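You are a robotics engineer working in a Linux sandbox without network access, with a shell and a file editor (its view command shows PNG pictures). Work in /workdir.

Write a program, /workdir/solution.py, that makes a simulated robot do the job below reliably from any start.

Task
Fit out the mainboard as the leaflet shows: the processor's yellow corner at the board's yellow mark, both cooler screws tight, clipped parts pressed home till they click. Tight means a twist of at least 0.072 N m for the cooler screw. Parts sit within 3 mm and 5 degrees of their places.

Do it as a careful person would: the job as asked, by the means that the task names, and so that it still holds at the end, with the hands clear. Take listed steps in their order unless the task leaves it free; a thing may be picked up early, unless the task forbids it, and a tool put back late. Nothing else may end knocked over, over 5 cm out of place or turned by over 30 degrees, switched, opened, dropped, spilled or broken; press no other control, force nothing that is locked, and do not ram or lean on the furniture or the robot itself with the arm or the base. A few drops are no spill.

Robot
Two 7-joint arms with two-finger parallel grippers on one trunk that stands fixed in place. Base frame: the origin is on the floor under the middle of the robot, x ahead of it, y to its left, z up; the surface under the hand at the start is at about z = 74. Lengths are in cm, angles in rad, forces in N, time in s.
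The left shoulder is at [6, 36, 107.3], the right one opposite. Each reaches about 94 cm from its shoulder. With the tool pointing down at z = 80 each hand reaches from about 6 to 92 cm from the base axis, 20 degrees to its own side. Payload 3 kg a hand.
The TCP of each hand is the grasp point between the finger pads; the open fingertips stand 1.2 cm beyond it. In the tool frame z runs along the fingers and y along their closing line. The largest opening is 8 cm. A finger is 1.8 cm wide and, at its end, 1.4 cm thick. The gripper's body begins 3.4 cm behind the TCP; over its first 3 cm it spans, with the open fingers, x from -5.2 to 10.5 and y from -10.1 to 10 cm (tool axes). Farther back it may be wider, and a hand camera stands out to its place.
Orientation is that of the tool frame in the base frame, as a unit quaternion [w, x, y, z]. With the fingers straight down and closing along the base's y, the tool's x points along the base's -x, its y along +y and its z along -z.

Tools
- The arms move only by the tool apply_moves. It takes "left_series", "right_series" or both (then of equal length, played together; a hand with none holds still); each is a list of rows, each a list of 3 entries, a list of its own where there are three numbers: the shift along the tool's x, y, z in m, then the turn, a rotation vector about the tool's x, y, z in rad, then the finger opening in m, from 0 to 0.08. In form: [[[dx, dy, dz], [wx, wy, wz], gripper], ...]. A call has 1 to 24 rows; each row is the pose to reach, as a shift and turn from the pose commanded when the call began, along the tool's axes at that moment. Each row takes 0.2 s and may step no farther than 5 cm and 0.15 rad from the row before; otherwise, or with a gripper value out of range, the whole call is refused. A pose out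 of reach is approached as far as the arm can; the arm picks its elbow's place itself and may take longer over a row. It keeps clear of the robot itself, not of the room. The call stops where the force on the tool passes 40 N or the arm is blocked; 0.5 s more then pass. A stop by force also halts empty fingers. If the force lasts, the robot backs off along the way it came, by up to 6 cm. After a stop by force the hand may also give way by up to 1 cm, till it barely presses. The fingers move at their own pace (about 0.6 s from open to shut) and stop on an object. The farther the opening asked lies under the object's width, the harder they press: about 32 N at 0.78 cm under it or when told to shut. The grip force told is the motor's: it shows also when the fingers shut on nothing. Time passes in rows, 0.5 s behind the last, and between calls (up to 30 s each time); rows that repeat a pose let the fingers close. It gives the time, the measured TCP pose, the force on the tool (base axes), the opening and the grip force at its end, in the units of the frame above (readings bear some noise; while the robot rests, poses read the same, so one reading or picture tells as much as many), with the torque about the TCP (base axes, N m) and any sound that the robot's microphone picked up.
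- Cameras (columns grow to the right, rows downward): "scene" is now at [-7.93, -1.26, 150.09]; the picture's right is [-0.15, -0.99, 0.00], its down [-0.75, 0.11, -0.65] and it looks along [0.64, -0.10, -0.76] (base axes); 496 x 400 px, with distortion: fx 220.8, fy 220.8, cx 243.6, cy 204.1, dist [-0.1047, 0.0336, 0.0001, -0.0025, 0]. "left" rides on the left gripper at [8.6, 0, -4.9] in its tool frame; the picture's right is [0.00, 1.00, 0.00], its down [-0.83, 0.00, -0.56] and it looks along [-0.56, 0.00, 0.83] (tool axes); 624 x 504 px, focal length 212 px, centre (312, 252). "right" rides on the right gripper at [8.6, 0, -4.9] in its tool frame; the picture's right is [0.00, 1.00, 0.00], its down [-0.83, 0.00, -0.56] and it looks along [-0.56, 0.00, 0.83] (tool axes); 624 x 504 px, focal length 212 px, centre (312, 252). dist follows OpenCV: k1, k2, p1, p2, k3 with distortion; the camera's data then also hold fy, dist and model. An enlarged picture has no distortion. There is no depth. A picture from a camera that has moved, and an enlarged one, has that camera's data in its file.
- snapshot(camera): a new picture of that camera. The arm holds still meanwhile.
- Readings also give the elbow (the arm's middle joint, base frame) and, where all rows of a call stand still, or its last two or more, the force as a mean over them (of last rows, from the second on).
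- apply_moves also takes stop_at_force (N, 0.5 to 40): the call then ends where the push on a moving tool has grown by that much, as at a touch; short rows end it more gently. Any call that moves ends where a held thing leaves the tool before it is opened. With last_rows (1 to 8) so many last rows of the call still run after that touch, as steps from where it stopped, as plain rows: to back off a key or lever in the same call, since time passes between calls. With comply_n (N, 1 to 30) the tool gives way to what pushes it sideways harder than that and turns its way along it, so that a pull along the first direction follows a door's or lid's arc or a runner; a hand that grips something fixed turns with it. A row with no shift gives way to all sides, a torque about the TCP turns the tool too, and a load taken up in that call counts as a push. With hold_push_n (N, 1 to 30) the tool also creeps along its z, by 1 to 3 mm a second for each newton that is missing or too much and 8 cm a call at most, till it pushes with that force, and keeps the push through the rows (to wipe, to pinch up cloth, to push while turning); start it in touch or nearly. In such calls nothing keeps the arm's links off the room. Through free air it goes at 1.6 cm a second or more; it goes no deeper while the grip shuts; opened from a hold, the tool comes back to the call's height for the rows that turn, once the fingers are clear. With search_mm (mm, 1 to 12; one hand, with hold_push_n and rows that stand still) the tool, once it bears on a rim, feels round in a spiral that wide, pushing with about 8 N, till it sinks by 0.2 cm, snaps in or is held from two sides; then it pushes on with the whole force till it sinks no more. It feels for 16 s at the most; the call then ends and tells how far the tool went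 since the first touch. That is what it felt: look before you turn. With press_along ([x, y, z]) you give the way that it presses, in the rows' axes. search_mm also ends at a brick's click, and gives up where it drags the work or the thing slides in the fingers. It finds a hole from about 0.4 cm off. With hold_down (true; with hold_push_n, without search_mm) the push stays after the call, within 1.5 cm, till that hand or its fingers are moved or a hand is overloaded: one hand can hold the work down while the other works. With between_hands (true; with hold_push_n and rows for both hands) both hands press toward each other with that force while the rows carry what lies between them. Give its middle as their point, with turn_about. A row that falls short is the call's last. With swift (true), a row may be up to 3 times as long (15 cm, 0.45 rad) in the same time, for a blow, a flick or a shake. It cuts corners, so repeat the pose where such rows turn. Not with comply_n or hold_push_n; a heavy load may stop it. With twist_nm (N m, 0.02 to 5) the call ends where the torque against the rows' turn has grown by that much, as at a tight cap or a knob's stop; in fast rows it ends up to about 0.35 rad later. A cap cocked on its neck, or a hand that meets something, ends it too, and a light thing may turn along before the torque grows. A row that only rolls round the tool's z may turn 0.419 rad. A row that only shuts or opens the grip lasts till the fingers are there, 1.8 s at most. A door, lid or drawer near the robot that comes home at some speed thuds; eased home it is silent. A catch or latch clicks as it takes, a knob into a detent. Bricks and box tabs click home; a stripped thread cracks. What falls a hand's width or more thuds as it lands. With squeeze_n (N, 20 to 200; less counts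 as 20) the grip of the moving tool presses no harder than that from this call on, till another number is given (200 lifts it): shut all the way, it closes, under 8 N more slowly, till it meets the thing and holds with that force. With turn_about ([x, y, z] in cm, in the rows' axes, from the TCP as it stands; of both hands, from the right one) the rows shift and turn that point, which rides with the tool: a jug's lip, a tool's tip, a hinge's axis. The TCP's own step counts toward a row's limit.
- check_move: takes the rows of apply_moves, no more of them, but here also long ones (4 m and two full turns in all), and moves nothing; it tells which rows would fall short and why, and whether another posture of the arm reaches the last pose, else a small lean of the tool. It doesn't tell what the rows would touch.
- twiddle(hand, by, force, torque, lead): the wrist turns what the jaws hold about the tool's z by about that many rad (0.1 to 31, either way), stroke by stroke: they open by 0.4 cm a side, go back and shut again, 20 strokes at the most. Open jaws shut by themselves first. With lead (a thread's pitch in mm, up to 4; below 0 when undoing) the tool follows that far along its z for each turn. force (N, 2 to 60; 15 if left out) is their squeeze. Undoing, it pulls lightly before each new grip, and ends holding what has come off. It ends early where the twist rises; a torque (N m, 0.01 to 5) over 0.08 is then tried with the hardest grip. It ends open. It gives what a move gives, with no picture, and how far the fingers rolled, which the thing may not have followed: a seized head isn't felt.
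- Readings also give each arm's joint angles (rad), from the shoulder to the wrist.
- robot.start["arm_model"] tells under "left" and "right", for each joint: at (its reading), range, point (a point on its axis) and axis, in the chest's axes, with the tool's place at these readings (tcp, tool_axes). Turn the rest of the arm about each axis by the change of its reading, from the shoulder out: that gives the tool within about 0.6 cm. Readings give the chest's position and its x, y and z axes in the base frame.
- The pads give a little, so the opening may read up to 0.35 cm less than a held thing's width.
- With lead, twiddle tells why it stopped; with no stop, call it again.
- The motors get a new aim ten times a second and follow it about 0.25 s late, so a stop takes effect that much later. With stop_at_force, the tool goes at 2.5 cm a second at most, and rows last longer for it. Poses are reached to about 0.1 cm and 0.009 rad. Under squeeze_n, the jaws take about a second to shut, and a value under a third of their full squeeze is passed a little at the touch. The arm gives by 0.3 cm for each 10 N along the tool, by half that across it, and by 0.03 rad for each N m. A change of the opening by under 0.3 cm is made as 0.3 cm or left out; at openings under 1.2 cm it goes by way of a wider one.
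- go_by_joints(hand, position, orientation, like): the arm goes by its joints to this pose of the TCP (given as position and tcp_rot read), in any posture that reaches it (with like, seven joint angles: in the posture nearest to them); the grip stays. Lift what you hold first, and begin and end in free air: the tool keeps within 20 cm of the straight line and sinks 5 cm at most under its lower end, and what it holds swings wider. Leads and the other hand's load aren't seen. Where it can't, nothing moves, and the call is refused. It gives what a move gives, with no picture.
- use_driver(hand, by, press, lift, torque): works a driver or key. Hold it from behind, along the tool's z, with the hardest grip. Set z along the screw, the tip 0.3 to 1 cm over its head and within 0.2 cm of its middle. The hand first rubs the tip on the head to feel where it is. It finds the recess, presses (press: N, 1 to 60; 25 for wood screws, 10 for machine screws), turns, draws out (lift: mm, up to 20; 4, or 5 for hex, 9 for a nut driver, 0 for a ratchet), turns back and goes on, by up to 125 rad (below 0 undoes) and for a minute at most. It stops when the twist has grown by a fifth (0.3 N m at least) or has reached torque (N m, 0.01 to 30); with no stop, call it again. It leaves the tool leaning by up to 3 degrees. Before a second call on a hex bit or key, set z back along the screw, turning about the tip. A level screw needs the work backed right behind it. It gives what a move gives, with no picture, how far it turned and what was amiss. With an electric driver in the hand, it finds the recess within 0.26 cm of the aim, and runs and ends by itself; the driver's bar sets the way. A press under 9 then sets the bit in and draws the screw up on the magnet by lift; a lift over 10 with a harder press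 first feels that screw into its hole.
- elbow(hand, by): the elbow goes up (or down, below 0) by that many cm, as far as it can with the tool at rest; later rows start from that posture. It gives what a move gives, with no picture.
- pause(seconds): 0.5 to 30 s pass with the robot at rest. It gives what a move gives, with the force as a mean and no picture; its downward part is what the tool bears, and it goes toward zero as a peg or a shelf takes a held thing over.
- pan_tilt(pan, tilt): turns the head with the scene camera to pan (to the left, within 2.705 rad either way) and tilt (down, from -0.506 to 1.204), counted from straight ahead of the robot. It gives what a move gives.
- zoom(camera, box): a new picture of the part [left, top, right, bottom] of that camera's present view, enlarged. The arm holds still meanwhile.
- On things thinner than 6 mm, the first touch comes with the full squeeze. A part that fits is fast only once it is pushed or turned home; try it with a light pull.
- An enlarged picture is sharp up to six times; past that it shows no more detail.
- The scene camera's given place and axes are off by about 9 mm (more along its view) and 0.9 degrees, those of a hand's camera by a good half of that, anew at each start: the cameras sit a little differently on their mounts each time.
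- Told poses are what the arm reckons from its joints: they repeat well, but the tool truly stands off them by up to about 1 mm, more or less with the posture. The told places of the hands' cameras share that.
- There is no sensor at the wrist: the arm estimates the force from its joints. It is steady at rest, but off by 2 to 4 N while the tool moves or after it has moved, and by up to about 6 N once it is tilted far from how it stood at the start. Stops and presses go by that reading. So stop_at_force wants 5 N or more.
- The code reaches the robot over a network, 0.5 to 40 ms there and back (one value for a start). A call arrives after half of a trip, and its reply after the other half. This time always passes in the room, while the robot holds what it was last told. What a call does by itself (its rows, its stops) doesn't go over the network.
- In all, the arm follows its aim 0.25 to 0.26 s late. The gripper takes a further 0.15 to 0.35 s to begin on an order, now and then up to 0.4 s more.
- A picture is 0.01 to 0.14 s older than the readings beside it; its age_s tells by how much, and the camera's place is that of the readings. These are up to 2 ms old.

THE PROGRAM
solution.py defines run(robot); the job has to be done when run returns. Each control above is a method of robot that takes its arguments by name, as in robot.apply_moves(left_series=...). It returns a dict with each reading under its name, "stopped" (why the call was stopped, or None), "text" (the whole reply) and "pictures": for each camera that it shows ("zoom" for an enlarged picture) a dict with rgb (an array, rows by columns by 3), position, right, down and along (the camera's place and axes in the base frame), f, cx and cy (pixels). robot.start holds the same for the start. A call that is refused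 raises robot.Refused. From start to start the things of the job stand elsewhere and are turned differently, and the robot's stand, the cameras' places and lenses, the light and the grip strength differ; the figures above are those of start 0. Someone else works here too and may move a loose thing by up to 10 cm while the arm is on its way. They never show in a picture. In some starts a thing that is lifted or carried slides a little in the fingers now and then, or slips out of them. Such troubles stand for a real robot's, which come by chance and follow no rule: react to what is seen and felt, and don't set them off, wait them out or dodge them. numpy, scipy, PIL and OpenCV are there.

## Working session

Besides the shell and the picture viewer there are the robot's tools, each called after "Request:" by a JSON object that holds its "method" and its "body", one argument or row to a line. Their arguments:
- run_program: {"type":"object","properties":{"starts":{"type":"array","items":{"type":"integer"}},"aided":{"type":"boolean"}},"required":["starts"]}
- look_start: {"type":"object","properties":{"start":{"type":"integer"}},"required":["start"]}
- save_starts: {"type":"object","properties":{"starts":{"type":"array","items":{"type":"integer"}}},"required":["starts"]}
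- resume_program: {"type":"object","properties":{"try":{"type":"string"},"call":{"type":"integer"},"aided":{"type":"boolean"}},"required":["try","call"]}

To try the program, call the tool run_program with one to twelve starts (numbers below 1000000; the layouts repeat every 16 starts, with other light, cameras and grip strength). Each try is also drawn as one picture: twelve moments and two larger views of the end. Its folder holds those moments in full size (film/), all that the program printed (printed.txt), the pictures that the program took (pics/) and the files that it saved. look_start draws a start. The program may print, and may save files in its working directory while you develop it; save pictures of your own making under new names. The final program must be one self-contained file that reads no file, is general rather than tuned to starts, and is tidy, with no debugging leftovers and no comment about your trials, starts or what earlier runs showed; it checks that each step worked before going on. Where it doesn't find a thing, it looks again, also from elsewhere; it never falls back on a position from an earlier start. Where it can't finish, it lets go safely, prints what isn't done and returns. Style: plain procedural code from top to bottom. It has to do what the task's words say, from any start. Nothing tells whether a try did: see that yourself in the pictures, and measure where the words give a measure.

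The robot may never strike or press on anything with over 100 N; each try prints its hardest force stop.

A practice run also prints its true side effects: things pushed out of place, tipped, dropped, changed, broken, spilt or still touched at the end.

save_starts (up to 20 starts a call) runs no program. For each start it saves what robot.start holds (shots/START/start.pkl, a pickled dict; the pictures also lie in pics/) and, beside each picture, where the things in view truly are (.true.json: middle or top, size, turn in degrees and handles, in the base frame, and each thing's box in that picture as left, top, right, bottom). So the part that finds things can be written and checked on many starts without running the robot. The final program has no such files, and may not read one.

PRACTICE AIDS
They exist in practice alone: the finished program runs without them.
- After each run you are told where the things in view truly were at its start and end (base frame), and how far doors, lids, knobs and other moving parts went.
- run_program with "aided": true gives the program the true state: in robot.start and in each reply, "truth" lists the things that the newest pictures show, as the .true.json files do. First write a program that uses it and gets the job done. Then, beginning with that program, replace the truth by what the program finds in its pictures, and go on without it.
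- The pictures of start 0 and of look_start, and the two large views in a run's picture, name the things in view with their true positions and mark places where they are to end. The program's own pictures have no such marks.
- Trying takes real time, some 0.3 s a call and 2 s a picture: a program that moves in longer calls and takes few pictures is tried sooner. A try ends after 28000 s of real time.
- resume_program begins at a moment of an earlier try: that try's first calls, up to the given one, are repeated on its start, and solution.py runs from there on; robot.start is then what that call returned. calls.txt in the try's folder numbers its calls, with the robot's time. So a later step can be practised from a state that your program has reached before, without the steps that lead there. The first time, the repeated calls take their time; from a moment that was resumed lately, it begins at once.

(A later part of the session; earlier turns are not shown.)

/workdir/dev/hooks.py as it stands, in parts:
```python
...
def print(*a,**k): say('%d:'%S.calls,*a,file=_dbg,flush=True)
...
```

```bash
cd /workdir; awk -F: '$1+0>=371 && $1+0<=530' runs/045_start275/debug.txt | cut -c1-190
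```

```text
371: CHECKPOINT memory 2 371 554.0 cpu 77 MB 375
377: inspect network card (52.91 -42.22 74.60 y-76.1 t0.0) (53.02 -42.21 74.59 y-76.6 t0.0) 0.77 [1.021]
377: plan network card 0.0 38 1.1
377: pick network card right [0.30 -0.30 4.40 | 0.0 -0.0 0.0] 1.56
381: hover network card [0.01 0.03 -0.00 | 0.0 0.0 -0.2] 0.84 2.5
384: reach in [0.01 -0.04 0.02 | 0.1 -0.1 -0.3]
385: shut 0.79 0.76 r f[-0.7,-0.6,2.5] tq[0.08,-0.1,0.09] w0.79 g45 | 
388: TRUE held network card off(tool) [ 0.1  -0.04  0.05] in tool [-0.53 -0.34  1.44] yaw -76.0 tilt 0 belief (53.03 -42.26 78.05 y-76.6 t0.1)
388: in hand network card [0.01 0.05 0.01 | -0.1 0.2 -0.0] 0.96 0.79
388: seat costs 0.6
388: seat costs 0.6
389: DROP network card (50.61 -35.77 81.04 y-51.1 t0.1)
392: Trying again: DROPPED network card
395: TRUE moved network card [48.6, -35.0, 74.9] 4.0 81 first [ 52.4 -43.2  77.6  -7.6   0.1]
399: unwind right [ 0.28 -0.26 -0.54  2.62  0.3   0.77 -1.76] [-0.25 -0.23  0.    2.61  0.48  0.82 -1.89] [-0.25 -0.22 -0.    2.6   0.48  0.82 -1.89] [0.01 -0.06 0.08 | -0.1 0.1 -0.0]
406: inspect network card (47.52 -32.11 74.91 y2.9 t76.3) (47.52 -32.11 75.01 y3.5 t79.8) 0.86 [1.022]
409: inspect network card (47.52 -32.11 74.91 y2.9 t76.3) (47.48 -32.11 75.06 y3.5 t78.1) 0.8 [1.085]
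409: plan network card 0.0 0 inf
409: plan network card 0.0 210 2.4
409: pick network card right [0.92 0.42 5.46 | -60.4 60.4 74.5] 7.96
411: unwind right [-0.58  0.11  0.58  2.64  0.77  0.4  -1.96] [ 0.01  0.09  0.    2.63  0.86  0.45 -2.02] [-0.11  0.09  0.12  2.63  0.84  0.44 -2.01] [-0.01 0.02 -0.03 | 0.1 0.0 0.0]
414: hover network card [0.02 -0.02 0.06 | -0.1 1.3 0.2] 0.62 1.5
417: reach in [-0.00 -0.02 -0.00 | -0.1 -0.1 0.2]
418: shut 7.06 7.16 r f[-1.9,0.2,2.1] tq[-0.01,-0.14,0.02] w7.06 g45 | 
421: TRUE held network card off(tool) [-0.12  0.03  0.14] in tool [-2.32  0.03  1.64] yaw 5.0 tilt 80 belief (47.49 -32.14 78.56 y4.5 t78.1)
421: in hand network card [0.02 0.02 0.20 | 0.4 -2.3 -0.0] 0.93 7.06
421: seat costs 0.6
421: seat costs 0.6
425: TRUE held network card off(tool) [ 0.02  0.07 -0.03] in tool [-2.21  0.08  1.58] yaw 1.0 tilt 0 belief (45.54 -23.33 77.97 y0.8 t0.2)
425: dots ('[-0.01 -0.01 -0.04 | -0.0 0.0 0.1]', 25)
425: CHECKPOINT over network card 425 639.4 cpu 91 MB 375
426: TRUE held network card off(tool) [ 0.02  0.07 -0.03] in tool [-2.21  0.08  1.58] yaw 1.0 tilt 0 belief (45.54 -23.33 77.97 y0.8 t0.2)
426: in hand network card [-0.01 0.01 0.01 | 0.0 0.0 0.1] 0.95 7.06
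434: over [0.07 0.00 0.86 | 0.2 0.0 -0.0]
435:     apply_moves r f[-0.8,2.7,0.4] tq[-0.18,0.04,0.37] w7.06 g45 | stopped in row 7 (right hand): FORCE
435: lowered [0.03 0.01 0.20 | -0.1 0.1 -0.1]
436: push (46.62 -22.67 81.40 y-88.8 t99.6) r f[0.2,2.4,9.5] tq[-0.24,0.08,0.35] w7.06 g45 | 
437: push (46.61 -22.68 81.39 y-88.8 t99.5) r f[-0.3,3.3,16.3] tq[-0.22,0.14,0.36] w7.06 g44 | 
438:     apply_moves r f[-1.9,2.1,22.7] tq[-0.32,0.15,0.46] w7.06 g45 | heard: snap
438: push (46.59 -22.69 81.28 y-89.4 t99.4) r f[-1.9,2.1,22.7] tq[-0.32,0.15,0.46] w7.06 g45 | heard: snap
439: eased r f[-1.0,2.0,-4.7] tq[-0.37,-0.04,0.43] w7.06 g45 | 
439: seated [0.01 -0.02 0.06 | -0.4 -0.1 -0.0]
442: CHECKPOINT network card 442 654.4 cpu 91 MB 375
446: TRUE moved network card [46.6, -23.9, 78.8] 1.0 0 first [ 52.4 -43.2  77.6  -7.6   0.1]
446: inspect video card (67.82 -31.21 76.30 y-37.9 t90.0) (67.67 -31.10 76.30 y-36.9 t90.0) 0.85 [1.32]
449: inspect video card (67.82 -31.21 76.30 y-37.9 t90.0) (67.77 -31.20 76.30 y-36.8 t88.9) 0.81 [1.372]
449: plan video card 0.0 16 inf
449: pick video card right [7.40 0.26 3.44 | -89.6 -9.4 9.4] 6.59
455: hover video card [0.05 0.04 0.05 | -0.0 0.0 0.0] 0.87 2.0
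458: reach in [-0.03 -0.01 0.00 | 0.1 0.1 -0.1]
459: shut 5.56 5.79 r f[0.4,0.3,2.2] tq[0.04,0.11,-0.01] w5.56 g45 | 
462: TRUE held video card off(tool) [ 0.21  0.15 -0.14] in tool [ 6.06  0.21 -0.1 ] yaw -36.0 tilt 88 belief (67.76 -31.32 79.77 y-36.6 t88.8)
462: in hand video card [0.01 0.06 -0.02 | 0.1 -0.0 -0.2] 0.81 5.56
462: seat costs inf
462: CHECKPOINT picked video card 462 687.5 cpu 94 MB 375
462: handover (67.23 9.26 83.88 y-168.0 t63.4) [0.30 -0.97 5.56 | 37.4 -0.0 -176.1] 2.1
470: TRUE held video card off(tool) [ 0.09 -0.14 -0.05] in tool [ 5.94 -0.03 -0.02] yaw -168.0 tilt 63 belief (67.23 9.29 83.91 y-167.9 t63.4)
470: in hand video card [0.01 0.05 -0.02 | 0.1 -0.0 -0.1] 0.91 5.56
473: TRUE held video card off(tool) [ 0.08 -0.18 -0.03] in tool [ 5.94 -0.03 -0.02] yaw -168.0 tilt 63 belief (67.27 9.26 83.91 y-167.8 t63.4)
473: taker sees [0.04 0.01 0.03 | 0.1 -0.0 -0.2] 0.66
473: CHECKPOINT meeting 473 707.3 cpu 95 MB 375
476: reach in [0.00 -0.03 -0.03 | 0.0 0.1 0.3]
477: shut 2.11 2.1 l f[-1.3,2.1,-0.3] tq[0.09,-0.03,0.01] w2.11 g45 | 
482: TRUE held video card off(tool) [-0.17 -0.02 -0.14] in tool [ 0.25 -0.01  2.48] yaw -168.0 tilt 63 belief (67.21 9.23 83.77 y-167.9 t63.4)
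482: in hand video card [0.08 0.01 0.16 | 0.1 -0.4 -0.1] 0.93 2.11
482: seat costs 0.4
483: unwind right [0.21 0.65 0.55 1.91 1.7  0.14 1.49] [0.68 0.57 0.   1.93 1.82 0.38 1.58] [0.3  0.62 0.43 1.92 1.72 0.2  1.51] [0.03 -0.04 0.02 | 0.1 0.1 -0.1]
487: DROP video card (48.71 -18.87 79.88 y1.1 t0.1)
490: Trying again: DROPPED video card
492: unwind left [ 1.37  0.04 -0.54  2.13 -0.34  0.77 -1.46] [ 0.83  0.03  0.    2.13 -0.36  0.77 -1.44] [ 1.01  0.03 -0.18  2.13 -0.35  0.78 -1.44] [0.00 -0.01 0.03 | 0.1 0.0 -0.2]
497: TRUE moved video card [50.7, -20.7, 78.5] 0.0 30 first [ 66.9 -34.7  75.4  -3.7   8.8]
507: inspect video card (48.92 -18.20 76.42 y-0.1 t32.0) (48.98 -18.26 76.37 y0.3 t31.7) 0.73 [1.288]
510: inspect video card (48.92 -18.20 76.42 y-0.1 t32.0) (48.99 -18.25 76.37 y0.3 t31.8) 0.69 [1.273]
510: plan video card 0.0 34 5.2
510: pick video card left [0.30 -0.98 5.46 | -27.9 11.8 -2.9] 4.455555555555556
514: unwind left [ 0.25 -0.34 -0.58  2.4  -0.21  1.03 -0.19] [-0.36 -0.28  0.    2.41  0.    1.01 -0.36] [-0.35 -0.28 -0.01  2.41 -0.    1.01 -0.36] [-0.00 0.02 0.02 | 0.1 0.1 -0.1]
516: unwind left [-0.03 -0.22  0.45  2.29  0.12  1.18  0.36] [ 0.45 -0.19  0.    2.29  0.02  1.17  0.44] [ 0.45 -0.19 -0.    2.29  0.02  1.17  0.44] [-0.06 -0.02 0.00 | -0.0 0.0 0.2]
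520: hover video card [-0.13 -0.02 0.01 | -0.0 0.4 0.7] 0.57 3.5
523: reach in [0.01 0.02 0.06 | -0.2 0.0 0.1]
524:     apply_moves l f[-4.1,8.5,9.1] tq[1.09,-0.1,0.02] w3.44 g45 | heard: pop
524: shut 3.44 2.1 l f[-4.1,8.5,9.1] tq[1.09,-0.1,0.02] w3.44 g45 | heard: pop
526: Trying again: the fingers did not get hold of the video card
526: CHECKPOINT trouble 526 813.5 cpu 107 MB 375
```

```bash
cd /workdir; cat src/c_move.py src/f_locate.py
```

```text
# ---------------------------------------------------------------- moving

PACE = 3.0  # the longest step of a row


def call(name, **arguments):
    try:
        reply = getattr(S.robot, name)(**arguments)
    except S.robot.Refused as refusal:
        S.aim = {hand: tool(hand) for hand in HANDS}
        raise NoWay(f"{name} was refused: {refusal}") from refusal
    S.calls += 1  #dbg
    if "left_position" in reply:
        S.reading, S.resting = reply, name == "pause"
    S.sounds += " ".join(line for line in reply["text"].splitlines() if line.startswith("heard"))
    if "heard" in reply["text"] or reply["stopped"]:  #dbg
        print("   ", name, brief(reply, arguments))  #dbg
    return reply


def rest():
    """Lets the arms come to rest."""
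    if not S.resting:
        call("pause", seconds=0.5)


def tool(hand):
    w, x, y, z = S.reading[hand + "_tcp_rot"]
    pose = shift(*S.reading[hand + "_position"])
    pose[:3, :3] = Rotation.from_quat([x, y, z, w]).as_matrix()
    return pose


def joints(hand):
    return np.array(S.reading[hand + "_joint angles"], float)


def width(hand):
    return S.reading[hand + "_grip_width"]


def rows(hand, poses):
    """The rows for these poses. Tiny turns are left out, as every turn ends with an error of its own."""
    steps = inverse(S.aim[hand]) @ np.array(poses)
    turns = rotation_vector(steps)
    turns *= np.linalg.norm(turns, axis=1).max() > 0.004
    S.aim[hand] = S.aim[hand] @ nudge(np.append(steps[-1, :3, 3], turns[-1]))
    return [[(step[:3, 3] / 100).tolist(), vector.tolist(), S.opening[hand] / 100]
            for step, vector in zip(steps, turns)]


def review_aim(hand, trust):
    """Draws the reckoning of the commanded pose toward the measured one."""
    distance, angle = apart(S.aim[hand], tool(hand))
    shares = np.repeat([1 if distance > 0.15 else 1 - trust, 1 if angle > 0.9 else 0.25], 3)
    S.aim[hand] = S.aim[hand] @ nudge(shares * six_of(inverse(S.aim[hand]) @ tool(hand)))


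def line(start, goal, step=PACE, angle=7.5):
    """The poses on the straight way from start to goal, without the first."""
    distance, degrees = apart(start, goal)
    count = max(1, int(np.ceil(max(distance / step, degrees / angle))))
    vector = rotation_vector(inverse(start) @ goal)
    way = goal[:3, 3] - start[:3, 3]
    return [shift(*way * k / count) @ start @ spin(vector * k / count) for k in range(1, count + 1)]


def follow(hand, poses, **options):
    """Moves through the poses and gives the last reply; ends early at a stop."""
    for first in range(0, len(poses), 24):
        reply = call("apply_moves", **{hand + "_series": rows(hand, poses[first:first + 24])}, **options)
        short = apart(tool(hand), S.aim[hand])[0] > 1.5
        review_aim(hand, 0 if reply["stopped"] or "hold_push_n" in options else 0.65)
        if reply["stopped"] or short:
            break
    check_holds()
    return reply


def check_holds():
    """Raises Trouble if a hand has lost what it held; that is then to be looked for under the fingers."""
    for hand in [hand for hand in HANDS if S.held[hand]]:
        if "left the tool" in (S.reading["stopped"] or "") or S.reading[hand + "_gripper_force"] < 8:
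            call("pause", seconds=1.0)
        if width(hand) < 0.08:
            (name, grip), S.held[hand] = S.held[hand], None
            S.lost[name] = tool(hand) @ grip
            S.things.pop(name, None)
            move(hand, tool(hand) @ shift(z=-4), 1, stop_at_force=10)
            raise Trouble(f"the {name} has slipped out of the fingers")


def move(hand, goal, step=PACE, **options):
    return follow(hand, line(S.aim[hand], goal, step), **options)


def stay(hand, count=1, **options):
    return follow(hand, [S.aim[hand]] * count, **options)


def sweep(start, goal, extra, step=PACE, angle=7.0):
    """The poses on a straight way on which yaw and lean change evenly, with extra degrees of yaw."""
    yaws = np.array([yaw_of(start), yaw_of(goal)])
    leans = [rotation_vector(pose @ inverse(turn("z", yaw) @ DOWN)) for pose, yaw in zip((start, goal), yaws)]
    change = (yaws[1] - yaws[0] + 180) % 360 - 180 + extra
    way = goal[:3, 3] - start[:3, 3]
    turning = abs(change) + np.degrees(np.linalg.norm(leans[1] - leans[0]))
    count = max(1, int(np.ceil(max(np.linalg.norm(way) / step, turning / angle))))
    return [shift(*(start[:3, 3] + k * way)) @ spin(leans[0] + k * (leans[1] - leans[0]))
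            @ turn("z", yaws[0] + k * change) @ DOWN for k in np.arange(1, count + 1) / count]


def lifted(hand, pose, height, upright):
    """The pose at this height, drawn in toward the shoulder if it is far out; if upright, with less lean."""
    way = pose[:3, 3] - 20 * pose[:3, 2] - shoulder(hand)
    back = min(max(np.hypot(*way[:2]) - 70, 0), 0.7 * (height - pose[2, 3]))
    lean = rotation_vector(pose @ inverse(turn("z", yaw_of(pose)) @ DOWN))
    lean *= upright * min((height - pose[2, 3]) / 10, 1)
    return shift(*-back * unit(way[:2]), height - pose[2, 3]) @ pose @ spin(-lean @ pose[:3, :3])


def plain_ways(hand, start, goal):
    """Ways that rise from the start, cross over and sink to the goal, the lowest first; then the straight ones."""
    base = max(start[2, 3], goal[2, 3])
    leaning = max(start[2, 2], goal[2, 2]) > -0.94
    heights = [base + rise for rise in (0, 3, 7, 12, 19, 28) if base + rise < 116]
    if np.linalg.norm((goal - start)[:2, 3]) > 10:
        heights.sort(key=lambda height: height < TABLE + 8)  # something may lie there that has not been seen
    for height in heights:
        for upright in (False, True)[:1 + leaning]:
            first, last = lifted(hand, start, height, upright), lifted(hand, goal, height, upright)
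            for extra in (0, 360, -360):
                way = (sweep(start, first, 0) if height > start[2, 3] else []) + sweep(first, last, extra)
                yield way + (sweep(last, goal, 0, 2) if height > goal[2, 3] else [])
    for extra in (0, 360, -360):
        yield sweep(start, goal, extra)


def detours(hand, start, goal):
    """Ways by random places near both ends, between which the joints turn evenly; the shortest first."""
    stops, random = [], np.random.default_rng(0)
    for wide in np.linspace(2, 15, 250):
        ends = [raised(end, random.choice([0, 3, 7])) @ shift(z=-random.choice([0, 0, 5])) for end in (start, goal)]
        stops += [ends[0]] + [shift(*random.normal(size=2) * wide, abs(random.normal()) * wide)
                              @ lifted(hand, end, end[2, 3] + random.uniform(0, 10), random.random() < 0.7)
                              for end in ends] + [ends[1]]
    angles, room = (values.reshape(250, 4, -1) for values in postures(hand, stops))
    turning = np.abs(np.diff(angles, axis=1)).sum(2)
    for k in np.argsort(turning.sum(1)):
        if room[k].min() > -0.02 and room[k, 1:3].min() > 0.1:
            steps = np.vstack([np.linspace(*angles[k, leg:leg + 2], 2 + int(turning[k, leg] / 0.15))[1:]
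                               for leg in range(3)])
            poses = [start, stops[4 * k], *forward(hand, steps[:-1])[0], stops[4 * k + 3], goal]
            yield [pose for a, b in zip(poses, poses[1:]) for pose in line(a, b)]


def route(hand, start, goal, others):
    """A way to the goal that the arm can go and that keeps clear; None if there is none."""
    own = carried(hand)
    ends = gaps([start, goal], own, others)
    for way in chain(plain_ways(hand, start, goal), detours(hand, start, goal)):
        fine = np.array([p for a, b in zip([start] + way, way) for p in line(a, b, 1.5, 4)])
        leeway = [end + 0.3 * np.linalg.norm(fine[:, :2, 3] - pose[:2, 3], axis=1) - 0.15
                  for end, pose in zip(ends, (start, goal))]
        if (gaps(fine, own, others) < np.minimum(np.min(leeway, 0), 1.5)).any():
            continue
        angles, room = postures(hand, [start] + way)
        angles[0, 6] = joints(hand)[6] if abs(angles[0, 6] - joints(hand)[6]) > 3 else angles[0, 6]
        if (room[2:] > -0.02).all() and np.abs(np.diff(angles[:, 6])).max() < 2.5 \
                and (arm_gaps(hand, angles) > 0).all():
            return way
    return None


def all_but(hand):
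    """The boxes of all that this hand could run into."""
    other = other_hand(hand)
    return joined(obstacles(), placed(carried(other), tool(other)))


def unwind(hand):
    """Brings the arm back to its elbow-up posture, with the tool where it is."""
    (best,), (room,) = postures(hand, [tool(hand)])
    now, aim = joints(hand), S.aim[hand]
    best[6] += 2 * np.pi * np.round((now[6] - best[6]) / (2 * np.pi))
    if np.abs(best - now).max() < 0.45 or room < -0.1:
        return
    way = forward(hand, np.linspace(now, best, 15))[0]
    if min(best[1], now[1]) > 0.3:
        call("elbow", hand=hand, by=30)
    elif gaps(way, carried(hand), all_but(hand)).min() > 1.5:
        x, y, z, w = Rotation.from_matrix(aim[:3, :3]).as_quat()
        try:
            call("go_by_joints", hand=hand, position=aim[:3, 3].tolist(), orientation=[w, x, y, z], like=best.tolist())
        except NoWay:
            return
    print("unwind", hand, now.round(2), best.round(2), joints(hand).round(2), six(inverse(aim) @ tool(hand)))  #dbg
    review_aim(hand, 0)


def travel(hand, goal, alone=True):
    """Takes the hand to the goal round all that is in the way; alone, the other hand is parked first."""
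    if alone:
        park(other_hand(hand))
    for _ in range(3):
        way = route(hand, S.aim[hand], goal, all_but(hand))
        if way is None:
            S.noway = hand, goal, joints(hand), {h: width(h) for h in HANDS}  #dbg
            checkpoint("noway")  #dbg
            raise NoWay(f"the {hand} hand has no clear way")
        for piece in np.array_split(way, -(-len(way) // 14)):
            unwind(hand)
            if "force" in (follow(hand, piece)["stopped"] or ""):
                S.doubt = True
                raise Trouble(f"the {hand} hand has met something")
            if apart(tool(hand), piece[-1])[0] > 1.5:
                break
        distance, angle = apart(tool(hand), goal)
        if distance < 0.5 and angle < 1.5:
            return
        print("TRAVEL short", distance, angle, S.reading["stopped"], joints(hand))  #dbg
    raise NoWay(f"the {hand} hand does not get there")


def settle(hand, goal, tolerance=0.05):
    """Moves to a goal nearby and corrects what is left; the height matters less."""
    for _ in range(4):
        miss = (tool(hand) - goal)[:3, 3] * [1, 1, 0.6]
        if np.linalg.norm(miss) < tolerance and apart(tool(hand), goal)[1] < 9 * tolerance:
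            break
        if move(hand, goal, 2.0)["stopped"]:
            break
        rest()
    if apart(tool(hand), goal)[0] > 0.6:
        raise Trouble(f"the {hand} hand is held up")


def set_fingers(hand, opening, **options):
    S.opening[hand] = float(np.clip(opening, 0, 8))
    return stay(hand, **options)


def park(hand):
    goal = shift(48, 52 * side_of(hand), 106) @ DOWN
    if apart(tool(hand), goal)[0] > 3:
        travel(hand, goal, alone=False)


def in_sight(name, view, pose):
    """Whether enough of a thing in this pose would show in the picture to tell."""
    model, eye = model_of(name), camera(view)[:3, 3]
    points = apply(pose, model.edge[visible_edges(model, apply(inverse(pose), eye), model.cores)])
    return covered(points, eye, joined(fingers_in(view), obstacles(name, "holder"))).mean() < 0.65


def clear_match(name):
    """The share of its edges that shows a thing to be where it was fitted."""
    return 0.58 if name in SCREWS + CARDS + ("driver",) else 0.72


def yellow_corner(view, pose, match):
    """The processor's pose, turned so that the yellow corner is at its -x, -y; a poor match if that does not show."""
    image = cv2.GaussianBlur(view.rgb.astype(np.float32), (0, 0), 2) * S.balance[view.hand]
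    poses = [pose @ turn("z", 90 * k) for k in range(4)]
    red, green, blue = image[cells(image, project(view, [apply(p, [-1.25, -1.25, 0.44]) for p in poses]))].T
    yellow = (np.minimum(red, green) - blue) / (red + 10)
    print("yellow", yellow)  #dbg
    return poses[yellow.argmax()], match if yellow.max() > np.sort(yellow)[-2] + 0.15 else min(match, 0.4)


def shows_top(name, view, pose):
    """Whether the picture shows the grey label on the fan's hub, or the seams at the frame's corners."""
    if name == "fan":
        image = cv2.GaussianBlur(view.rgb.astype(np.float32), (0, 0), 3) * S.balance[view.hand]
        red, _, blue = image[cells(image, project(view, apply(pose, [0, 0, 1.4])))]
        print("hub", (red - blue) / (red + 10))  #dbg
        return red - blue < 0.33 * (red + 10)
    across, along = np.meshgrid(np.linspace(2.45, 2.8, 12), np.linspace(2.245, 2.485, 13))
    image, seams = np.log(cv2.GaussianBlur(view.rgb[..., 0].astype(np.float32), (0, 0), 0.6) + 5), np.zeros(2)
    for quarter in range(4):
        for side in (-1, 1):
            points = apply(pose @ turn("z", 90 * quarter), np.dstack([side * across, along, 0 * along + 0.7]))
            profile = cv2.remap(image, np.float32(project(view, points) - 0.5), None, cv2.INTER_LINEAR).mean(1)
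            seams[quarter % 2] += (np.minimum(profile[:-6], profile[6:]) - profile[3:-3]).max() / 4
    print("seams", seams)  #dbg
    return seams.max() > 0.025


def right_side(name, views, pose):
    """The pose of the fan or the frame, whose two sides have one shape, with its top where that shows."""
    sides = [pose, pose @ shift(z=2 * model_of(name).middle[2]) @ turn("x", 180)]
    facing = np.array([[unit(apply(inverse(side), camera(view)[:3, 3]))[2] for side in sides] for view in views])
    view, side = np.unravel_index(facing.argmax(), facing.shape)
    return sides[side if shows_top(name, views[view], sides[side]) else 1 - side]


def put(name, pose):
    """Notes where a thing is. The board takes the parts on it along."""
    if name in SCREWS and abs(pose[2, 2]) < 0.9:
        pose = pose @ turn("z", np.degrees(np.arctan2(-pose[2, 1], -pose[2, 0])))  # its x points down
    S.things[name] = pose
    if name == "board":
        S.things.update({part: pose @ seat for part, seat in S.seats.items()})


def levelled(pose):
    return flat(*pose[:3, 3], heading(pose))


def inspect(name, pose, level=True):
    """Looks from close by whether the thing is near this pose. Gives the pose that fits best and its match.

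    If the thing is thought to rest level, one picture may do.
    """
    model = model_of(name)
    target, views, found, match = apply(pose, model.middle), [], pose, 0
    if name == "board":
        match = match_dots(look_at(target, 20, 9), pose, 2.5)
        return (levelled(match[0]), 1) if match else (pose, 0)
    for around, lean, freedom in ((0, 0, LEVEL if level else FREE), (-70, 20, FREE)):
        try:
            views.append(look_at(target, 11 + model.radius, 1.2 * model.radius + 2, around, lean,
                                 name=name if name in SCREWS else None))
        except NoWay:
            break
        guess = pose
        if name in SCREWS and not level:
            guess = search_fallen(name, [open_round(name, view, target) for view in views], target, 1, found)[0]
        elif name in SCREWS and pose[2, 2] < 0.9:
            guess = [*search(name, blanked(views, known(name)), target, 2.5)[0], pose][0]
        found, match = fit(name, views, guess, 0.1 if name in SCREWS else 0.4, freedom)
        keep(name, views[-1], pose=found)  #dbg
        print("inspect", name, show(pose), show(found), round(match, 2), likeness(name, views, found[None], 0.05))  #dbg
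        if name in SCREWS + CARDS:
            ends = np.array([found, found @ turn("z", 180)][:1 + name.startswith("memory")])  # told by its orange end
            scores = likeness(name, views, ends, 0.05)
            found, match = ends[scores.argmax()], min(match, scores.max() + 0.05 * (name in CARDS))
        if name == "processor" and found[2, 2] > 0.3:
            found, match = yellow_corner(views[-1], found, match)
        if match < 0.25 or match > clear_match(name) and level and name != "video card":
            break
    if name in ("fan", "frame") and name in S.lost and views:
        found = right_side(name, views, found)
    return found, match


def candidates(name, views, near, radius):
    """The poses near a point at which the views suggest the thing to rest as usual, the likeliest first."""
    if name not in SCREWS:
        carriers = {"processor": "rest", "driver": "stand"}.get(name, "holder" if name in CARDS else None)
        poses, scores = search(name, blanked(views, known(name, carriers)), near, radius, count=128)
        return list(poses[scores > 0.55])
    lying = [shift(*place[:2]) @ shift(-0.65) @ POSTURES["screw"][0] for place in specks(views)]
    standing = [S.things["block"] @ shift(x, 0, 0.8) for x in (-1.8, 1.8)]
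    return [pose for pose in lying[:3] + standing + lying[3:10] if np.linalg.norm(pose[:2, 3] - near[:2]) < radius]


def near_seats(name, near, radius):
    """The poses near a point in which the part would lie if it had fallen onto a seat for its kind."""
    seats = [S.things["board"] @ PARTS[other].seats[0] for other in PARTS if other[:-1] == name[:-1]]
    return [raised(seat, 0.2 * PARTS[name].clips) for seat in seats if np.linalg.norm(seat[:2, 3] - near[:2]) < radius]


def is_other(name, pose):
    """Whether this is where the other thing of the same kind is."""
    return any(np.linalg.norm(apply(pose, model_of(name).middle) - middle_of(other)) < 1.2
               for other in known(name) if other[:-1] == name[:-1])


def rejections(name, pose):
    """How often a close look has failed to show the thing at this place and with this side up."""
    middle = model_of(name).middle
    return sum(np.linalg.norm(apply(pose - old, middle)) < 1 and np.abs(pose - old)[2, :3].max() < 0.4
               for other, old in S.rejected if other == name)


def look_for(name, views, near, radius, last):
    """Inspects the places that the views suggest. Gives the best pose and its match."""
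    poses, best = candidates(name, views, near, radius), (None, 0)
    usual, scores = len(poses), 2 - 0.01 * np.arange(len(poses))
    if last is not None and name != "board":
        poses += near_seats(name, near, radius)
        usual = len(poses)
        poses += list(search_fallen(name, views, near, radius, last)[:6])
        scores = likeness(name, views, np.array(poses), 0.04 * model_of(name).radius)
        scores[:usual] += 0.1 if name in S.tried and name not in SCREWS else 0.3
    left = [k for k, pose in enumerate(poses) if (k < usual or scores[k] > 0.25) and not is_other(name, pose)]
    for _ in range(min(len(left), 8 if name in SCREWS else 5)):
        k = max(left, key=lambda k: scores[k] - 0.15 * rejections(name, poses[k]))
        left.remove(k)
        S.things[name] = poses[k]
        found, match = inspect(name, poses[k], k < usual)
        del S.things[name]
        match -= 0 if k < usual else misfit(name, found[None], relief(name))[0]
        if match > best[1] and not is_other(name, found):
            best = found, match
        if best[1] > max(clear_match(name), 0.68):
            break
        S.rejected.append((name, poses[k]))
    return best


def look_round(point, radius):
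    """Views from up to three sides of all that lies round a point."""
    views, turned = [], S.random.uniform(-20, 20)
    for around, lean in ((0, 0), (-70, 20), (-40, -20)):
        try:
            views.append(look_at(point, 16 + radius, radius, turned + around, lean))
            keep("wide", views[-1])  #dbg
        except NoWay:
            continue
    return views


def board_changes():
    """New views of the board, with all wiped out that looks as it did before the screws were fetched."""
    views = []
    for old in S.before:
        travel(old.hand, old.tool)
        view = photograph(old.hand, middle_of("board") + [0, 0, 2], 14)
        view.open = changed(old, view)
        keep("changes", view, old=_plain(old))  #dbg
        views.append(view)
    return views


def rests_as_usual(name):
    """Whether the thing is thought to rest as it would if it had not fallen."""
    pose = S.things[name]
    if name in SCREWS:
        return pose[2, 2] > 0.98 or abs(pose[2, 2] - 0.26) < 0.1 and pose[2, 3] < TABLE + 0.3
    return pose[2, 2] > 0.999 or name in CARDS


def locate(name):
    """Measures where a thing is. If it is not where it was, looks round that place and then everywhere."""
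    if name in S.things:
        pose, match = inspect(name, S.things[name], rests_as_usual(name))
        if match > clear_match(name):
            return put(name, pose)
        S.lost[name] = S.things.pop(name)
        S.rejected.append((name, S.lost[name]))
        renew_stock()
    last, size = S.lost.get(name), model_of(name).radius
    near = middle_of("block") if last is None else np.append(apply(last, model_of(name).middle)[:2], TABLE + 1)
    wiped = ["board", *S.seats] if name in SCREWS else []  # there, much looks like a screw
    searches = [(30, board_changes)] * (name in SCREWS)
    searches += [(10 + size, lambda: blanked(look_round(near, 10 + size), wiped))]
    for radius, look in searches * (last is not None) + [(100, lambda: blanked(renew_stock(), wiped))]:
        pose, match = look_for(name, look(), near, radius, last)
        if match > 0.85 * clear_match(name):
            S.lost.pop(name, None)
            return put(name, pose)
    raise Trouble(f"the {name} is not to be seen")


def prepare():
    """Finds all things, and how the cameras sit on the hands."""
    S.things = {}
    views = survey()
    balance_white(views)
    S.table_edge = table_edge(views)
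    boards = search("board", blanked(views, []))[0]
    if not len(boards):
        raise Trouble("the board is not to be seen")
    S.things["board"] = boards[0]
    take_stock(views)
    S.things = {"board": find_board_and_mounts(S.things["board"])}
    take_stock(views)
    checkpoint("stock")  #dbg
    for pose in candidates(SCREWS[0], views, middle_of("block"), 35):
        missing = [name for name in SCREWS if name not in S.things]
        if missing and not is_other(missing[0], pose):
            pose, match = inspect(missing[0], pose)
            if match > clear_match(missing[0]) and not is_other(missing[0], pose):
                put(missing[0], pose)
```

```bash
cd /workdir; awk -F: '$1+0>=225 && $1+0<=560' runs/045_start272/debug.txt | grep -v "unwind\|seat costs\|CHECKPOINT" | cut -c1-170 | head -170
```

```text
231: inspect memory 2 (53.09 -43.35 74.60 y-171.1 t0.0) (53.04 -43.36 74.59 y-171.1 t0.0) 0.72 [1.203]
231: plan memory 2 0.0 30 2.0
231: pick memory 2 right [0.00 0.00 3.10 | 0.0 -0.0 -90.0] 1.42
236: hover memory 2 [-0.01 -0.00 0.00 | 0.0 -0.0 0.1] 0.82 2.25
239: reach in [0.05 -0.01 -0.03 | 0.2 -0.1 0.2]
240: shut 0.62 0.62 r f[0.3,0.9,0.0] tq[-0.21,-0.05,0.13] w0.62 g44 | 
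243: TRUE held memory 2 off(tool) [ 0.04  0.03 -0.08] in tool [-0.    0.03  1.28] yaw -171.0 tilt 0 belief (53.03 -43.35 78.07 y-171.3 t0.2)
243: in hand memory 2 [0.06 0.01 -0.05 | -0.1 -0.1 -0.1] 0.88 0.62
244: DROP memory 2 (51.53 -32.42 81.10 y-177.2 t0.2)
247: Trying again: DROPPED memory 2
251: TRUE moved memory stick [48.0, -29.5, 75.2] 83.0 93 first [ 48.7 -44.   76.3 -17.1   0.1]
262: inspect memory 2 (49.71 -28.98 75.37 y46.7 t98.9) (49.70 -28.96 75.32 y45.9 t100.2) 0.65 [1.337]
265: inspect memory 2 (49.71 -28.98 75.37 y46.7 t98.9) (49.68 -28.98 75.31 y51.0 t99.1) 0.62 [1.325]
268: inspect memory 2 (49.66 -29.06 75.41 y-136.5 t98.1) (49.67 -28.98 75.39 y-145.2 t100.2) 0.68 [1.237]
271: inspect memory 2 (49.66 -29.06 75.41 y-136.5 t98.1) (50.04 -28.36 74.26 y-150.8 t107.2) 0.72 [1.309]
274: inspect memory 2 (49.69 -29.08 75.48 y104.9 t90.0) (49.73 -29.01 75.25 y53.7 t98.8) 0.71 [1.361]
277: inspect memory 2 (49.69 -29.08 75.48 y104.9 t90.0) (49.73 -29.00 75.16 y107.4 t89.7) 0.67 [1.321]
280: inspect memory 2 (49.66 -29.04 75.64 y60.4 t92.5) (49.68 -29.03 75.33 y101.4 t90.2) 0.6 [1.305]
283: inspect memory 2 (49.66 -29.04 75.64 y60.4 t92.5) (50.09 -28.38 73.96 y55.1 t97.9) 0.8 [1.389]
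286: inspect memory 2 (48.76 -29.51 74.60 y12.9 t0.0) (48.71 -29.61 74.60 y12.4 t0.0) 0.26 [0.903]
289: inspect memory 2 (48.76 -29.51 74.60 y12.9 t0.0) (48.36 -28.94 72.65 y18.7 t17.3) 0.62 [1.043]
289: plan memory 2 0.0 0 inf
289: plan memory 2 0.0 216 inf
289: pick memory 2 left [-0.02 -2.22 1.71 | -66.3 -73.8 73.8] 4.22
297: hover memory 2 [0.02 -0.10 0.08 | 0.0 0.0 -0.0] 0.67 2.25
300: reach in [0.02 0.06 -0.03 | -0.0 0.2 0.2]
303: shut 3.39 3.42 l f[0.3,-0.4,0.6] tq[-0.02,-0.17,0.02] w3.39 g44 | 
306: TRUE held memory 2 off(tool) [-0.08  0.06 -0.07] in tool [-2.32  0.02  0.21] yaw 82.0 tilt 93 belief (49.62 -28.90 78.62 y106.9 t89.7)
306: in hand memory 2 [-0.05 -0.01 -0.10 | -2.8 0.6 -0.4] 0.75 3.39
306: handover (62.94 25.70 81.38 y-97.2 t50.1) [-0.00 2.49 3.36 | -18.8 -18.8 -88.6] 0.62
315: TRUE held memory 2 off(tool) [-0.12  0.05  0.01] in tool [-2.41  0.03  0.21] yaw -96.0 tilt 50 belief (62.87 25.75 81.28 y-97.1 t50.1)
315: in hand memory 2 [0.01 0.01 -0.01 | -0.3 0.0 0.0] 0.83 3.39
318: TRUE held memory 2 off(tool) [-0.14  0.04  0.02] in tool [-2.42  0.02  0.22] yaw -96.0 tilt 51 belief (62.86 25.78 81.28 y-97.0 t50.4)
318: taker sees [0.04 -0.04 0.02 | -0.1 0.1 -0.5] 0.78
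321: reach in [-0.07 0.04 0.00 | 0.0 0.0 -0.1]
330: shut 0.62 0.62 r f[1.2,-1.4,0.2] tq[0.11,0.14,0.35] w0.62 g44 | 
335: TRUE held memory 2 off(tool) [0.02 0.01 0.01] in tool [-1.66  0.01  2.5 ] yaw -96.0 tilt 50 belief (62.89 25.85 81.30 y-96.3 t50.5)
335: in hand memory 2 [-0.01 0.00 0.03 | -0.3 -0.1 -0.0] 0.82 0.62
343: TRUE held memory 2 off(tool) [ 0.08  0.06 -0.04] in tool [-1.61  0.08  2.48] yaw 173.0 tilt 1 belief (49.36 -16.02 78.05 y173.0 t0.3)
343: dots ('[-0.02 -0.03 -0.01 | -0.0 0.1 0.0]', 36)
344: TRUE held memory 2 off(tool) [ 0.08  0.06 -0.04] in tool [-1.61  0.08  2.48] yaw 173.0 tilt 1 belief (49.36 -16.02 78.05 y173.0 t0.3)
344: in hand memory 2 [-0.01 0.01 0.00 | -0.2 0.3 -0.1] 0.74 0.62
346: over [0.02 -0.02 0.89 | -0.1 0.2 0.2]
347:     apply_moves r f[-1.0,1.3,0.8] tq[-0.15,-0.13,0.15] w0.62 g44 | stopped in row 7 (right hand): FORCE
347: lowered [-0.01 -0.11 0.17 | -0.2 0.1 0.2]
348: push (49.09 -18.50 79.29 y-96.8 t155.7) r f[-1.8,2.7,7.5] tq[0.02,0.01,0.14] w0.62 g44 | 
349: push (49.07 -18.54 79.26 y-96.7 t155.3) r f[-0.5,1.6,11.4] tq[0.2,0.06,0.2] w0.62 g44 | 
350: push (49.08 -18.54 79.25 y-96.7 t155.5) r f[-2.3,2.6,20.1] tq[0.11,0.12,0.19] w0.62 g43 | 
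351: push (49.07 -18.53 79.25 y-96.6 t155.6) r f[-1.4,2.4,25.7] tq[0.07,0.08,0.16] w0.62 g44 | 
352: push (49.08 -18.53 79.24 y-96.6 t155.7) r f[-2.7,2.2,33.1] tq[0.02,0.14,0.16] w0.62 g45 | 
354: eased r f[1.6,0.9,2.7] tq[-0.04,0.02,0.14] w0.62 g44 | 
356: Trying again: the memory 2 has to be gripped anew to be pressed home
360: TRUE moved memory stick [49.3, -16.0, 77.7] 173.0 0 first [ 48.7 -44.   76.3 -17.1   0.1]
360: inspect memory 2 (49.33 -15.97 75.90 y173.2 t0.2) (49.40 -16.00 75.90 y173.0 t0.2) 0.88 [1.302]
360: plan memory 2 0.0 0 inf
360: plan memory 2 0.0 0 inf
360: plan memory 2 0.15 707 2.3
360: pick memory 2 left [-0.00 -0.00 2.92 | 0.1 -0.1 90.0] 1.06
369: hover memory 2 [0.05 -0.01 0.01 | 0.0 -0.0 0.1] 0.9 2.5
372:     apply_moves l f[-0.2,-0.2,0.7] tq[-0.09,-0.19,0.16] w1.09 g0 | stopped in row 4 (left hand): FORCE
373:     apply_moves l f[-0.9,-0.7,2.3] tq[0.13,-0.27,0.12] w1.08 g0 | stopped in row 3 (left hand): FORCE
373: reach in [0.03 0.09 -1.47 | -0.2 -0.2 0.1]
374: Trying again: the fingers met something
392: inspect memory 2 (49.37 -16.02 75.98 y173.1 t0.0) (49.37 -15.99 75.98 y173.1 t0.0) 0.84 [1.28]
392: plan memory 2 0.0 0 inf
392: plan memory 2 0.0 0 inf
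392: plan askew memory 2 0.7 1.4
392: pick memory 2 left [0.47 4.73 3.00 | 0.0 -0.0 -158.1] 4.677444197005077
401: hover memory 2 [0.11 0.04 0.01 | 0.0 -0.0 -0.2] 0.69 2.5
404: reach in [0.05 -0.03 0.01 | -0.2 -0.0 0.0]
405: shut 0.0 3.977444197005077 l f[-6.9,-10.3,2.0] tq[-0.19,-0.16,0.01] w0.00 g34 | 
407: Trying again: the fingers did not get hold of the memory 2
414: TRUE moved bare mainboard [59.1, -13.3, 76.1] 170.0 0 first [ 58.6 -14.3  76.1  17.3   0. ]
414: TRUE moved memory stick [52.1, -14.9, 77.6] 170.0 0 first [ 48.7 -44.   76.3 -17.1   0.1]
414: TRUE moved memory stick [49.7, -14.5, 77.7] 170.0 0 first [ 48.7 -44.   76.3 -17.1   0.1]
414: inspect memory 2 (49.26 -16.01 75.98 y172.9 t0.0) (49.72 -14.41 75.98 y169.5 t0.0) 0.75 [1.24]
414: plan memory 2 0.0 0 inf
414: plan memory 2 0.0 149 4.3
414: pick memory 2 left [-0.00 -6.60 2.92 | -0.0 0.0 90.0] 1.4600000000000009
422: hover memory 2 [-0.00 -0.11 -0.00 | -0.0 0.0 0.3] 0.88 2.5
425:     apply_moves l f[0.3,-0.4,2.1] tq[-0.05,-0.14,0.19] w1.43 g0 | stopped in row 4 (left hand): FORCE
426:     apply_moves l f[0.7,0.3,1.8] tq[-0.07,-0.14,0.26] w1.43 g0 | stopped in row 3 (left hand): FORCE
426: reach in [0.01 0.04 -1.41 | 0.1 0.3 0.1]
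427: Trying again: the fingers met something
434: inspect memory 2 (49.74 -14.29 75.98 y169.7 t0.0) (49.70 -14.40 75.97 y169.5 t0.0) 0.89 [1.3]
434: plan memory 2 0.0 0 inf
434: plan memory 2 0.15 471 3.4
434: pick memory 2 left [0.00 3.30 2.92 | -0.0 0.0 90.0] 1.0599999999999996
442: hover memory 2 [-0.02 0.03 -0.00 | -0.0 0.0 0.1] 0.82 2.5
445: reach in [0.02 -0.01 0.01 | 0.1 0.2 0.2]
446: shut 0.62 0.6599999999999997 l f[-1.2,-0.5,0.1] tq[0.0,-0.17,0.13] w0.62 g44 | 
449: TRUE held memory 2 off(tool) [-0.04  0.07 -0.01] in tool [3.25 0.07 1.19] yaw 169.0 tilt 0 belief (49.74 -14.46 79.44 y169.3 t0.1)
449: in hand memory 2 [0.03 0.02 0.02 | 0.0 0.5 -0.1] 0.86 0.62
452: TRUE held memory 2 off(tool) [-0.07 -0.02  0.03] in tool [ 3.25 -0.    1.21] yaw 173.0 tilt 1 belief (49.42 -16.03 77.98 y173.0 t0.1)
452: dots ('[-0.32 -1.03 0.02 | 0.0 -0.0 -3.4]', 28)
455: TRUE held memory 2 off(tool) [-0.1   0.01  0.01] in tool [3.23 0.02 1.19] yaw 170.0 tilt 1 belief (49.71 -14.50 77.96 y169.8 t0.1)
455: in hand memory 2 [0.00 0.01 0.00 | -0.0 0.2 -0.0] 0.87 0.62
457: over [-0.02 -0.01 0.88 | -0.1 0.0 0.2]
458:     apply_moves l f[-0.2,0.7,0.8] tq[0.02,-0.11,0.09] w0.62 g44 | stopped in row 7 (left hand): FORCE
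458: lowered [-0.00 -0.07 0.20 | -0.2 -0.0 0.2]
459: push (49.12 -17.70 78.93 y79.7 t179.7) l f[-2.0,2.4,6.4] tq[0.15,-0.07,0.1] w0.62 g44 | 
460: push (49.12 -17.70 78.92 y79.7 t179.8) l f[-1.2,2.6,9.7] tq[0.25,-0.12,0.07] w0.62 g44 | 
461: push (49.10 -17.74 78.80 y79.7 t179.8) l f[-2.6,0.6,13.0] tq[0.28,-0.28,0.07] w0.62 g44 | 
462: push (49.11 -17.74 78.80 y79.7 t179.6) l f[-4.6,3.2,18.7] tq[0.25,-0.24,0.05] w0.62 g44 | 
463: push (49.10 -17.74 78.79 y79.7 t179.4) l f[-3.5,2.2,23.8] tq[0.18,-0.22,0.03] w0.62 g44 | 
464: push (49.10 -17.74 78.79 y79.7 t179.2) l f[-4.5,3.9,27.6] tq[0.16,-0.19,0.04] w0.62 g44 | 
465: push (49.10 -17.73 78.78 y79.7 t178.9) l f[-3.8,3.3,32.1] tq[0.09,-0.18,0.04] w0.62 g44 | 
468: eased l f[0.1,-2.0,1.1] tq[-0.22,-0.27,0.07] w0.62 g44 | 
471: TRUE held memory 2 off(tool) [-0.02  0.06 -0.14] in tool [3.32 0.08 1.03] yaw 170.0 tilt 1 belief (49.65 -14.37 77.31 y169.8 t0.1)
471: dots ('[0.03 -0.01 -0.01 | 0.0 0.0 0.1]', 29)
472: TRUE held memory 2 off(tool) [-0.02  0.06 -0.14] in tool [3.32 0.08 1.03] yaw 170.0 tilt 1 belief (49.65 -14.37 77.31 y169.8 t0.1)
472: in hand memory 2 [-0.02 -0.01 0.00 | -0.1 0.8 0.2] 0.88 0.62
476: over [0.01 -0.05 0.94 | -0.4 0.1 -0.0]
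477: lowered [-0.03 -0.01 0.07 | -0.4 0.1 -0.0]
478: push (49.10 -17.75 78.78 y79.7 t179.3) l f[-1.6,2.0,9.3] tq[0.1,-0.16,0.14] w0.62 g44 | 
479: push (49.09 -17.74 78.77 y79.7 t179.2) l f[-0.8,0.8,13.9] tq[0.12,-0.17,0.16] w0.62 g44 | 
480: push (49.10 -17.75 78.77 y79.7 t179.1) l f[-2.7,3.5,20.0] tq[0.11,-0.12,0.13] w0.62 g44 | 
481: push (49.10 -17.74 78.77 y79.7 t179.0) l f[-1.8,4.2,22.9] tq[0.09,-0.13,0.13] w0.62 g44 | 
482: push (49.10 -17.74 78.76 y79.7 t178.6) l f[-3.5,4.3,28.1] tq[0.07,-0.09,0.13] w0.62 g44 | 
483: push (49.10 -17.74 78.75 y79.7 t178.3) l f[-3.1,5.6,33.0] tq[0.0,-0.06,0.14] w0.62 g44 | 
486: eased l f[2.1,-0.1,2.1] tq[-0.23,-0.26,0.11] w0.62 g44 | 
489: TRUE held memory 2 off(tool) [-0.07 -0.03 -0.09] in tool [ 3.26 -0.01  1.03] yaw 170.0 tilt 1 belief (49.64 -14.43 77.25 y169.7 t0.2)
489: dots ('[0.00 -0.01 -0.01 | 0.1 -0.1 0.0]', 29)
490: TRUE held memory 2 off(tool) [-0.07 -0.03 -0.09] in tool [ 3.26 -0.01  1.03] yaw 170.0 tilt 1 belief (49.64 -14.43 77.25 y169.7 t0.2)
490: in hand memory 2 [-0.00 -0.00 -0.01 | -0.0 0.7 0.0] 0.86 0.62
498: over [0.09 -0.02 0.92 | -0.0 0.1 -0.1]
499: lowered [0.04 -0.02 0.09 | -0.1 0.3 -0.1]
500: push (49.01 -17.71 78.80 y79.7 t178.3) l f[1.1,2.4,7.4] tq[0.09,-0.35,0.06] w0.62 g44 | 
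501: push (49.01 -17.73 78.78 y79.6 t178.3) l f[0.1,2.2,12.4] tq[0.15,-0.31,0.04] w0.62 g44 | 
502: push (49.02 -17.73 78.78 y79.6 t178.0) l f[0.1,4.3,18.3] tq[0.11,-0.28,0.02] w0.62 g44 | 
503: push (49.02 -17.73 78.78 y79.6 t178.0) l f[-0.7,3.4,21.3] tq[0.06,-0.26,0.01] w0.62 g44 | 
504: push (49.04 -17.73 78.77 y79.6 t177.7) l f[-2.4,5.8,26.9] tq[0.02,-0.2,-0.01] w0.62 g44 | 
505: push (49.06 -17.72 78.77 y79.4 t177.5) l f[-2.4,5.1,31.5] tq[-0.01,-0.19,-0.01] w0.62 g44 | 
508: eased l f[3.6,-1.9,1.9] tq[-0.2,-0.13,0.02] w0.62 g44 | 
510: Trying again: the memory 2 has to be gripped anew to be pressed home
527: inspect memory 2 (49.69 -14.47 75.99 y169.7 t0.0) (49.68 -14.41 75.98 y169.6 t0.0) 0.85 [1.299]
527: plan memory 2 0.0 0 inf
527: plan askew memory 2 0.7 1.4
527: pick memory 2 left [0.60 -4.87 2.92 | 0.0 -0.0 -19.6] 4.493449166291656
536: hover memory 2 [0.02 0.10 0.01 | 0.0 0.0 -0.3] 0.61 2.5
539: reach in [0.06 0.01 0.01 | 0.0 0.1 -0.3]
542: shut 0.0 3.7934491662916563 l f[-3.3,6.1,0.7] tq[0.04,-0.27,-0.07] w0.00 g34 | 
544: Trying again: the fingers did not get hold of the memory 2
551: TRUE moved bare mainboard [59.4, -14.5, 76.1] 174.0 0 first [ 58.6 -14.3  76.1  17.3   0. ]
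551: TRUE moved memory stick [52.6, -16.7, 77.6] 174.0 0 first [ 48.7 -44.   76.3 -17.1   0.1]
551: TRUE moved memory stick [50.2, -16.4, 77.7] 174.0 0 first [ 48.7 -44.   76.3 -17.1   0.1]
551: inspect network card (59.59 -41.93 74.60 y-81.1 t0.0) (59.43 -42.03 74.60 y-80.9 t0.0) 0.75 [0.987]
551: plan network card 0.0 35 0.6
551: pick network card right [0.30 -0.30 4.40 | -0.0 -0.0 -180.0] 1.56
556: hover network card [-0.04 -0.01 -0.02 | 0.0 -0.0 -0.1] 0.79 2.5
559: reach in [-0.02 0.02 0.06 | -0.0 -0.2 0.3]
560: shut 0.76 0.76 r f[2.4,1.5,0.9] tq[0.06,0.17,0.2] w0.76 g44 | 
```

```bash
cd /workdir; cat > dev/t22.py <<'E'
import glob,re,sys
want=sys.argv[1]
for f in sorted(glob.glob('runs/04[0-9]*/debug.txt')):
    name=None;hold=None;push=[];how=''
    for l in open(f):
        m=re.match(r'(\d+): pick (.+?) (left|right) (\[.*\])',l)
        if m: name,hold,how=m.group(2),m.group(4),'p'
        m=re.match(r'(\d+): handover \(.*?\) (\[.*\])',l)
        if m: hold,how=m.group(2),'H'
        m=re.match(r'(\d+): push .*? f\[(.*?)\]',l)
        if m: push.append((float(m.group(2).split(',')[2]),'snap' in l))
        if ': eased' in l and push:
            if name and name.startswith(want): print(f[5:17],l.split(':')[0],name[-1],how,hold,push[-1])
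            push=[]
E
python3 dev/t22.py memory | awk '{print}' | sort -k5 | awk '{ $1=$1; print }' | sed 's/_start/_/' | awk -F'[][]' '{k=$2; split($3,a,","); gsub(/[( ]/,"",a[1]); s=(a[2]~/True/)?"+":"-"; r[k]=r[k]" "s a[1]} END{for(k in r) print k" :"r[k]}' | sort
```

```text
-0.00 -0.00 2.92 | 0.0 -0.0 90.0 : +20.8 +26.5
-0.00 -0.00 2.92 | 0.0 0.0 -90.0 : +24.6
-0.00 -0.00 2.92 | 0.2 0.2 -90.0 : +20.7
-0.00 -0.01 2.92 | 0.2 0.2 -90.0 : +27.4
-0.00 -0.01 3.26 | -9.4 -9.4 -89.6 : +12.6 +23.3
-0.00 -0.01 3.26 | -9.4 9.4 89.6 : +13.4 +20.2 +20.4
-0.00 -2.53 3.37 | 37.5 37.5 -84.2 : -32.2
-0.00 0.01 2.92 | -0.3 0.3 90.0 : +22.4
-0.00 2.49 3.26 | -9.4 9.4 89.6 : +30.0 -30.7 -32.8 -33.4
-0.00 2.49 3.36 | -18.8 -18.8 -88.6 : -33.1
-0.00 2.49 3.36 | -18.8 18.8 88.6 : -32.4
-0.00 2.50 3.40 | -28.2 -28.2 -86.8 : -33.2
-0.00 2.50 3.40 | -28.2 28.2 86.8 : +29.0
0.00 -2.49 3.26 | 9.4 9.4 -89.6 : +29.3 -31.7 -34.1
0.00 -2.49 3.36 | 18.8 18.8 -88.6 : -31.7
0.00 -2.50 3.10 | 0.0 -0.0 -90.0 : +30.1
0.00 -2.50 3.40 | 28.2 28.2 -86.8 : +26.8
0.00 0.00 3.10 | 0.0 -0.0 -90.0 : +13.9 +16.0 +16.1 +16.2 +16.9 +17.5 +18.9 +20.8 +21.1 +22.4 +23.1 +26.3
0.00 0.00 3.10 | 0.0 -0.0 90.0 : +17.3 +18.4 -19.2 +19.8 +20.8 +21.4 +21.7 +22.4 +23.3 +23.6 +24.1 +26.7 +26.8 +27.6 -28.4 -28.6 -29.0 -29.4 -29.7 -30.1 -30.6 -30.7 -30.9 -31.3 -32.6
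0.00 0.01 3.26 | 9.4 -9.4 89.6 : +24.3
0.00 0.01 3.26 | 9.4 9.4 -89.6 : +15.0
0.00 0.01 3.36 | 18.8 -18.8 88.6 : +17.8
0.00 2.50 3.10 | 0.0 -0.0 -90.0 : -30.5 -33.0 -34.0
0.00 2.50 3.10 | 0.0 -0.0 90.0 : +26.2
0.00 2.53 3.37 | -37.5 37.5 84.2 : -33.4
0.00 3.30 2.92 | -0.0 0.0 90.0 : -31.5 -32.1 -33.0
0.00 6.62 3.00 | -0.7 0.7 90.0 : -31.9 -32.3 -34.4
```

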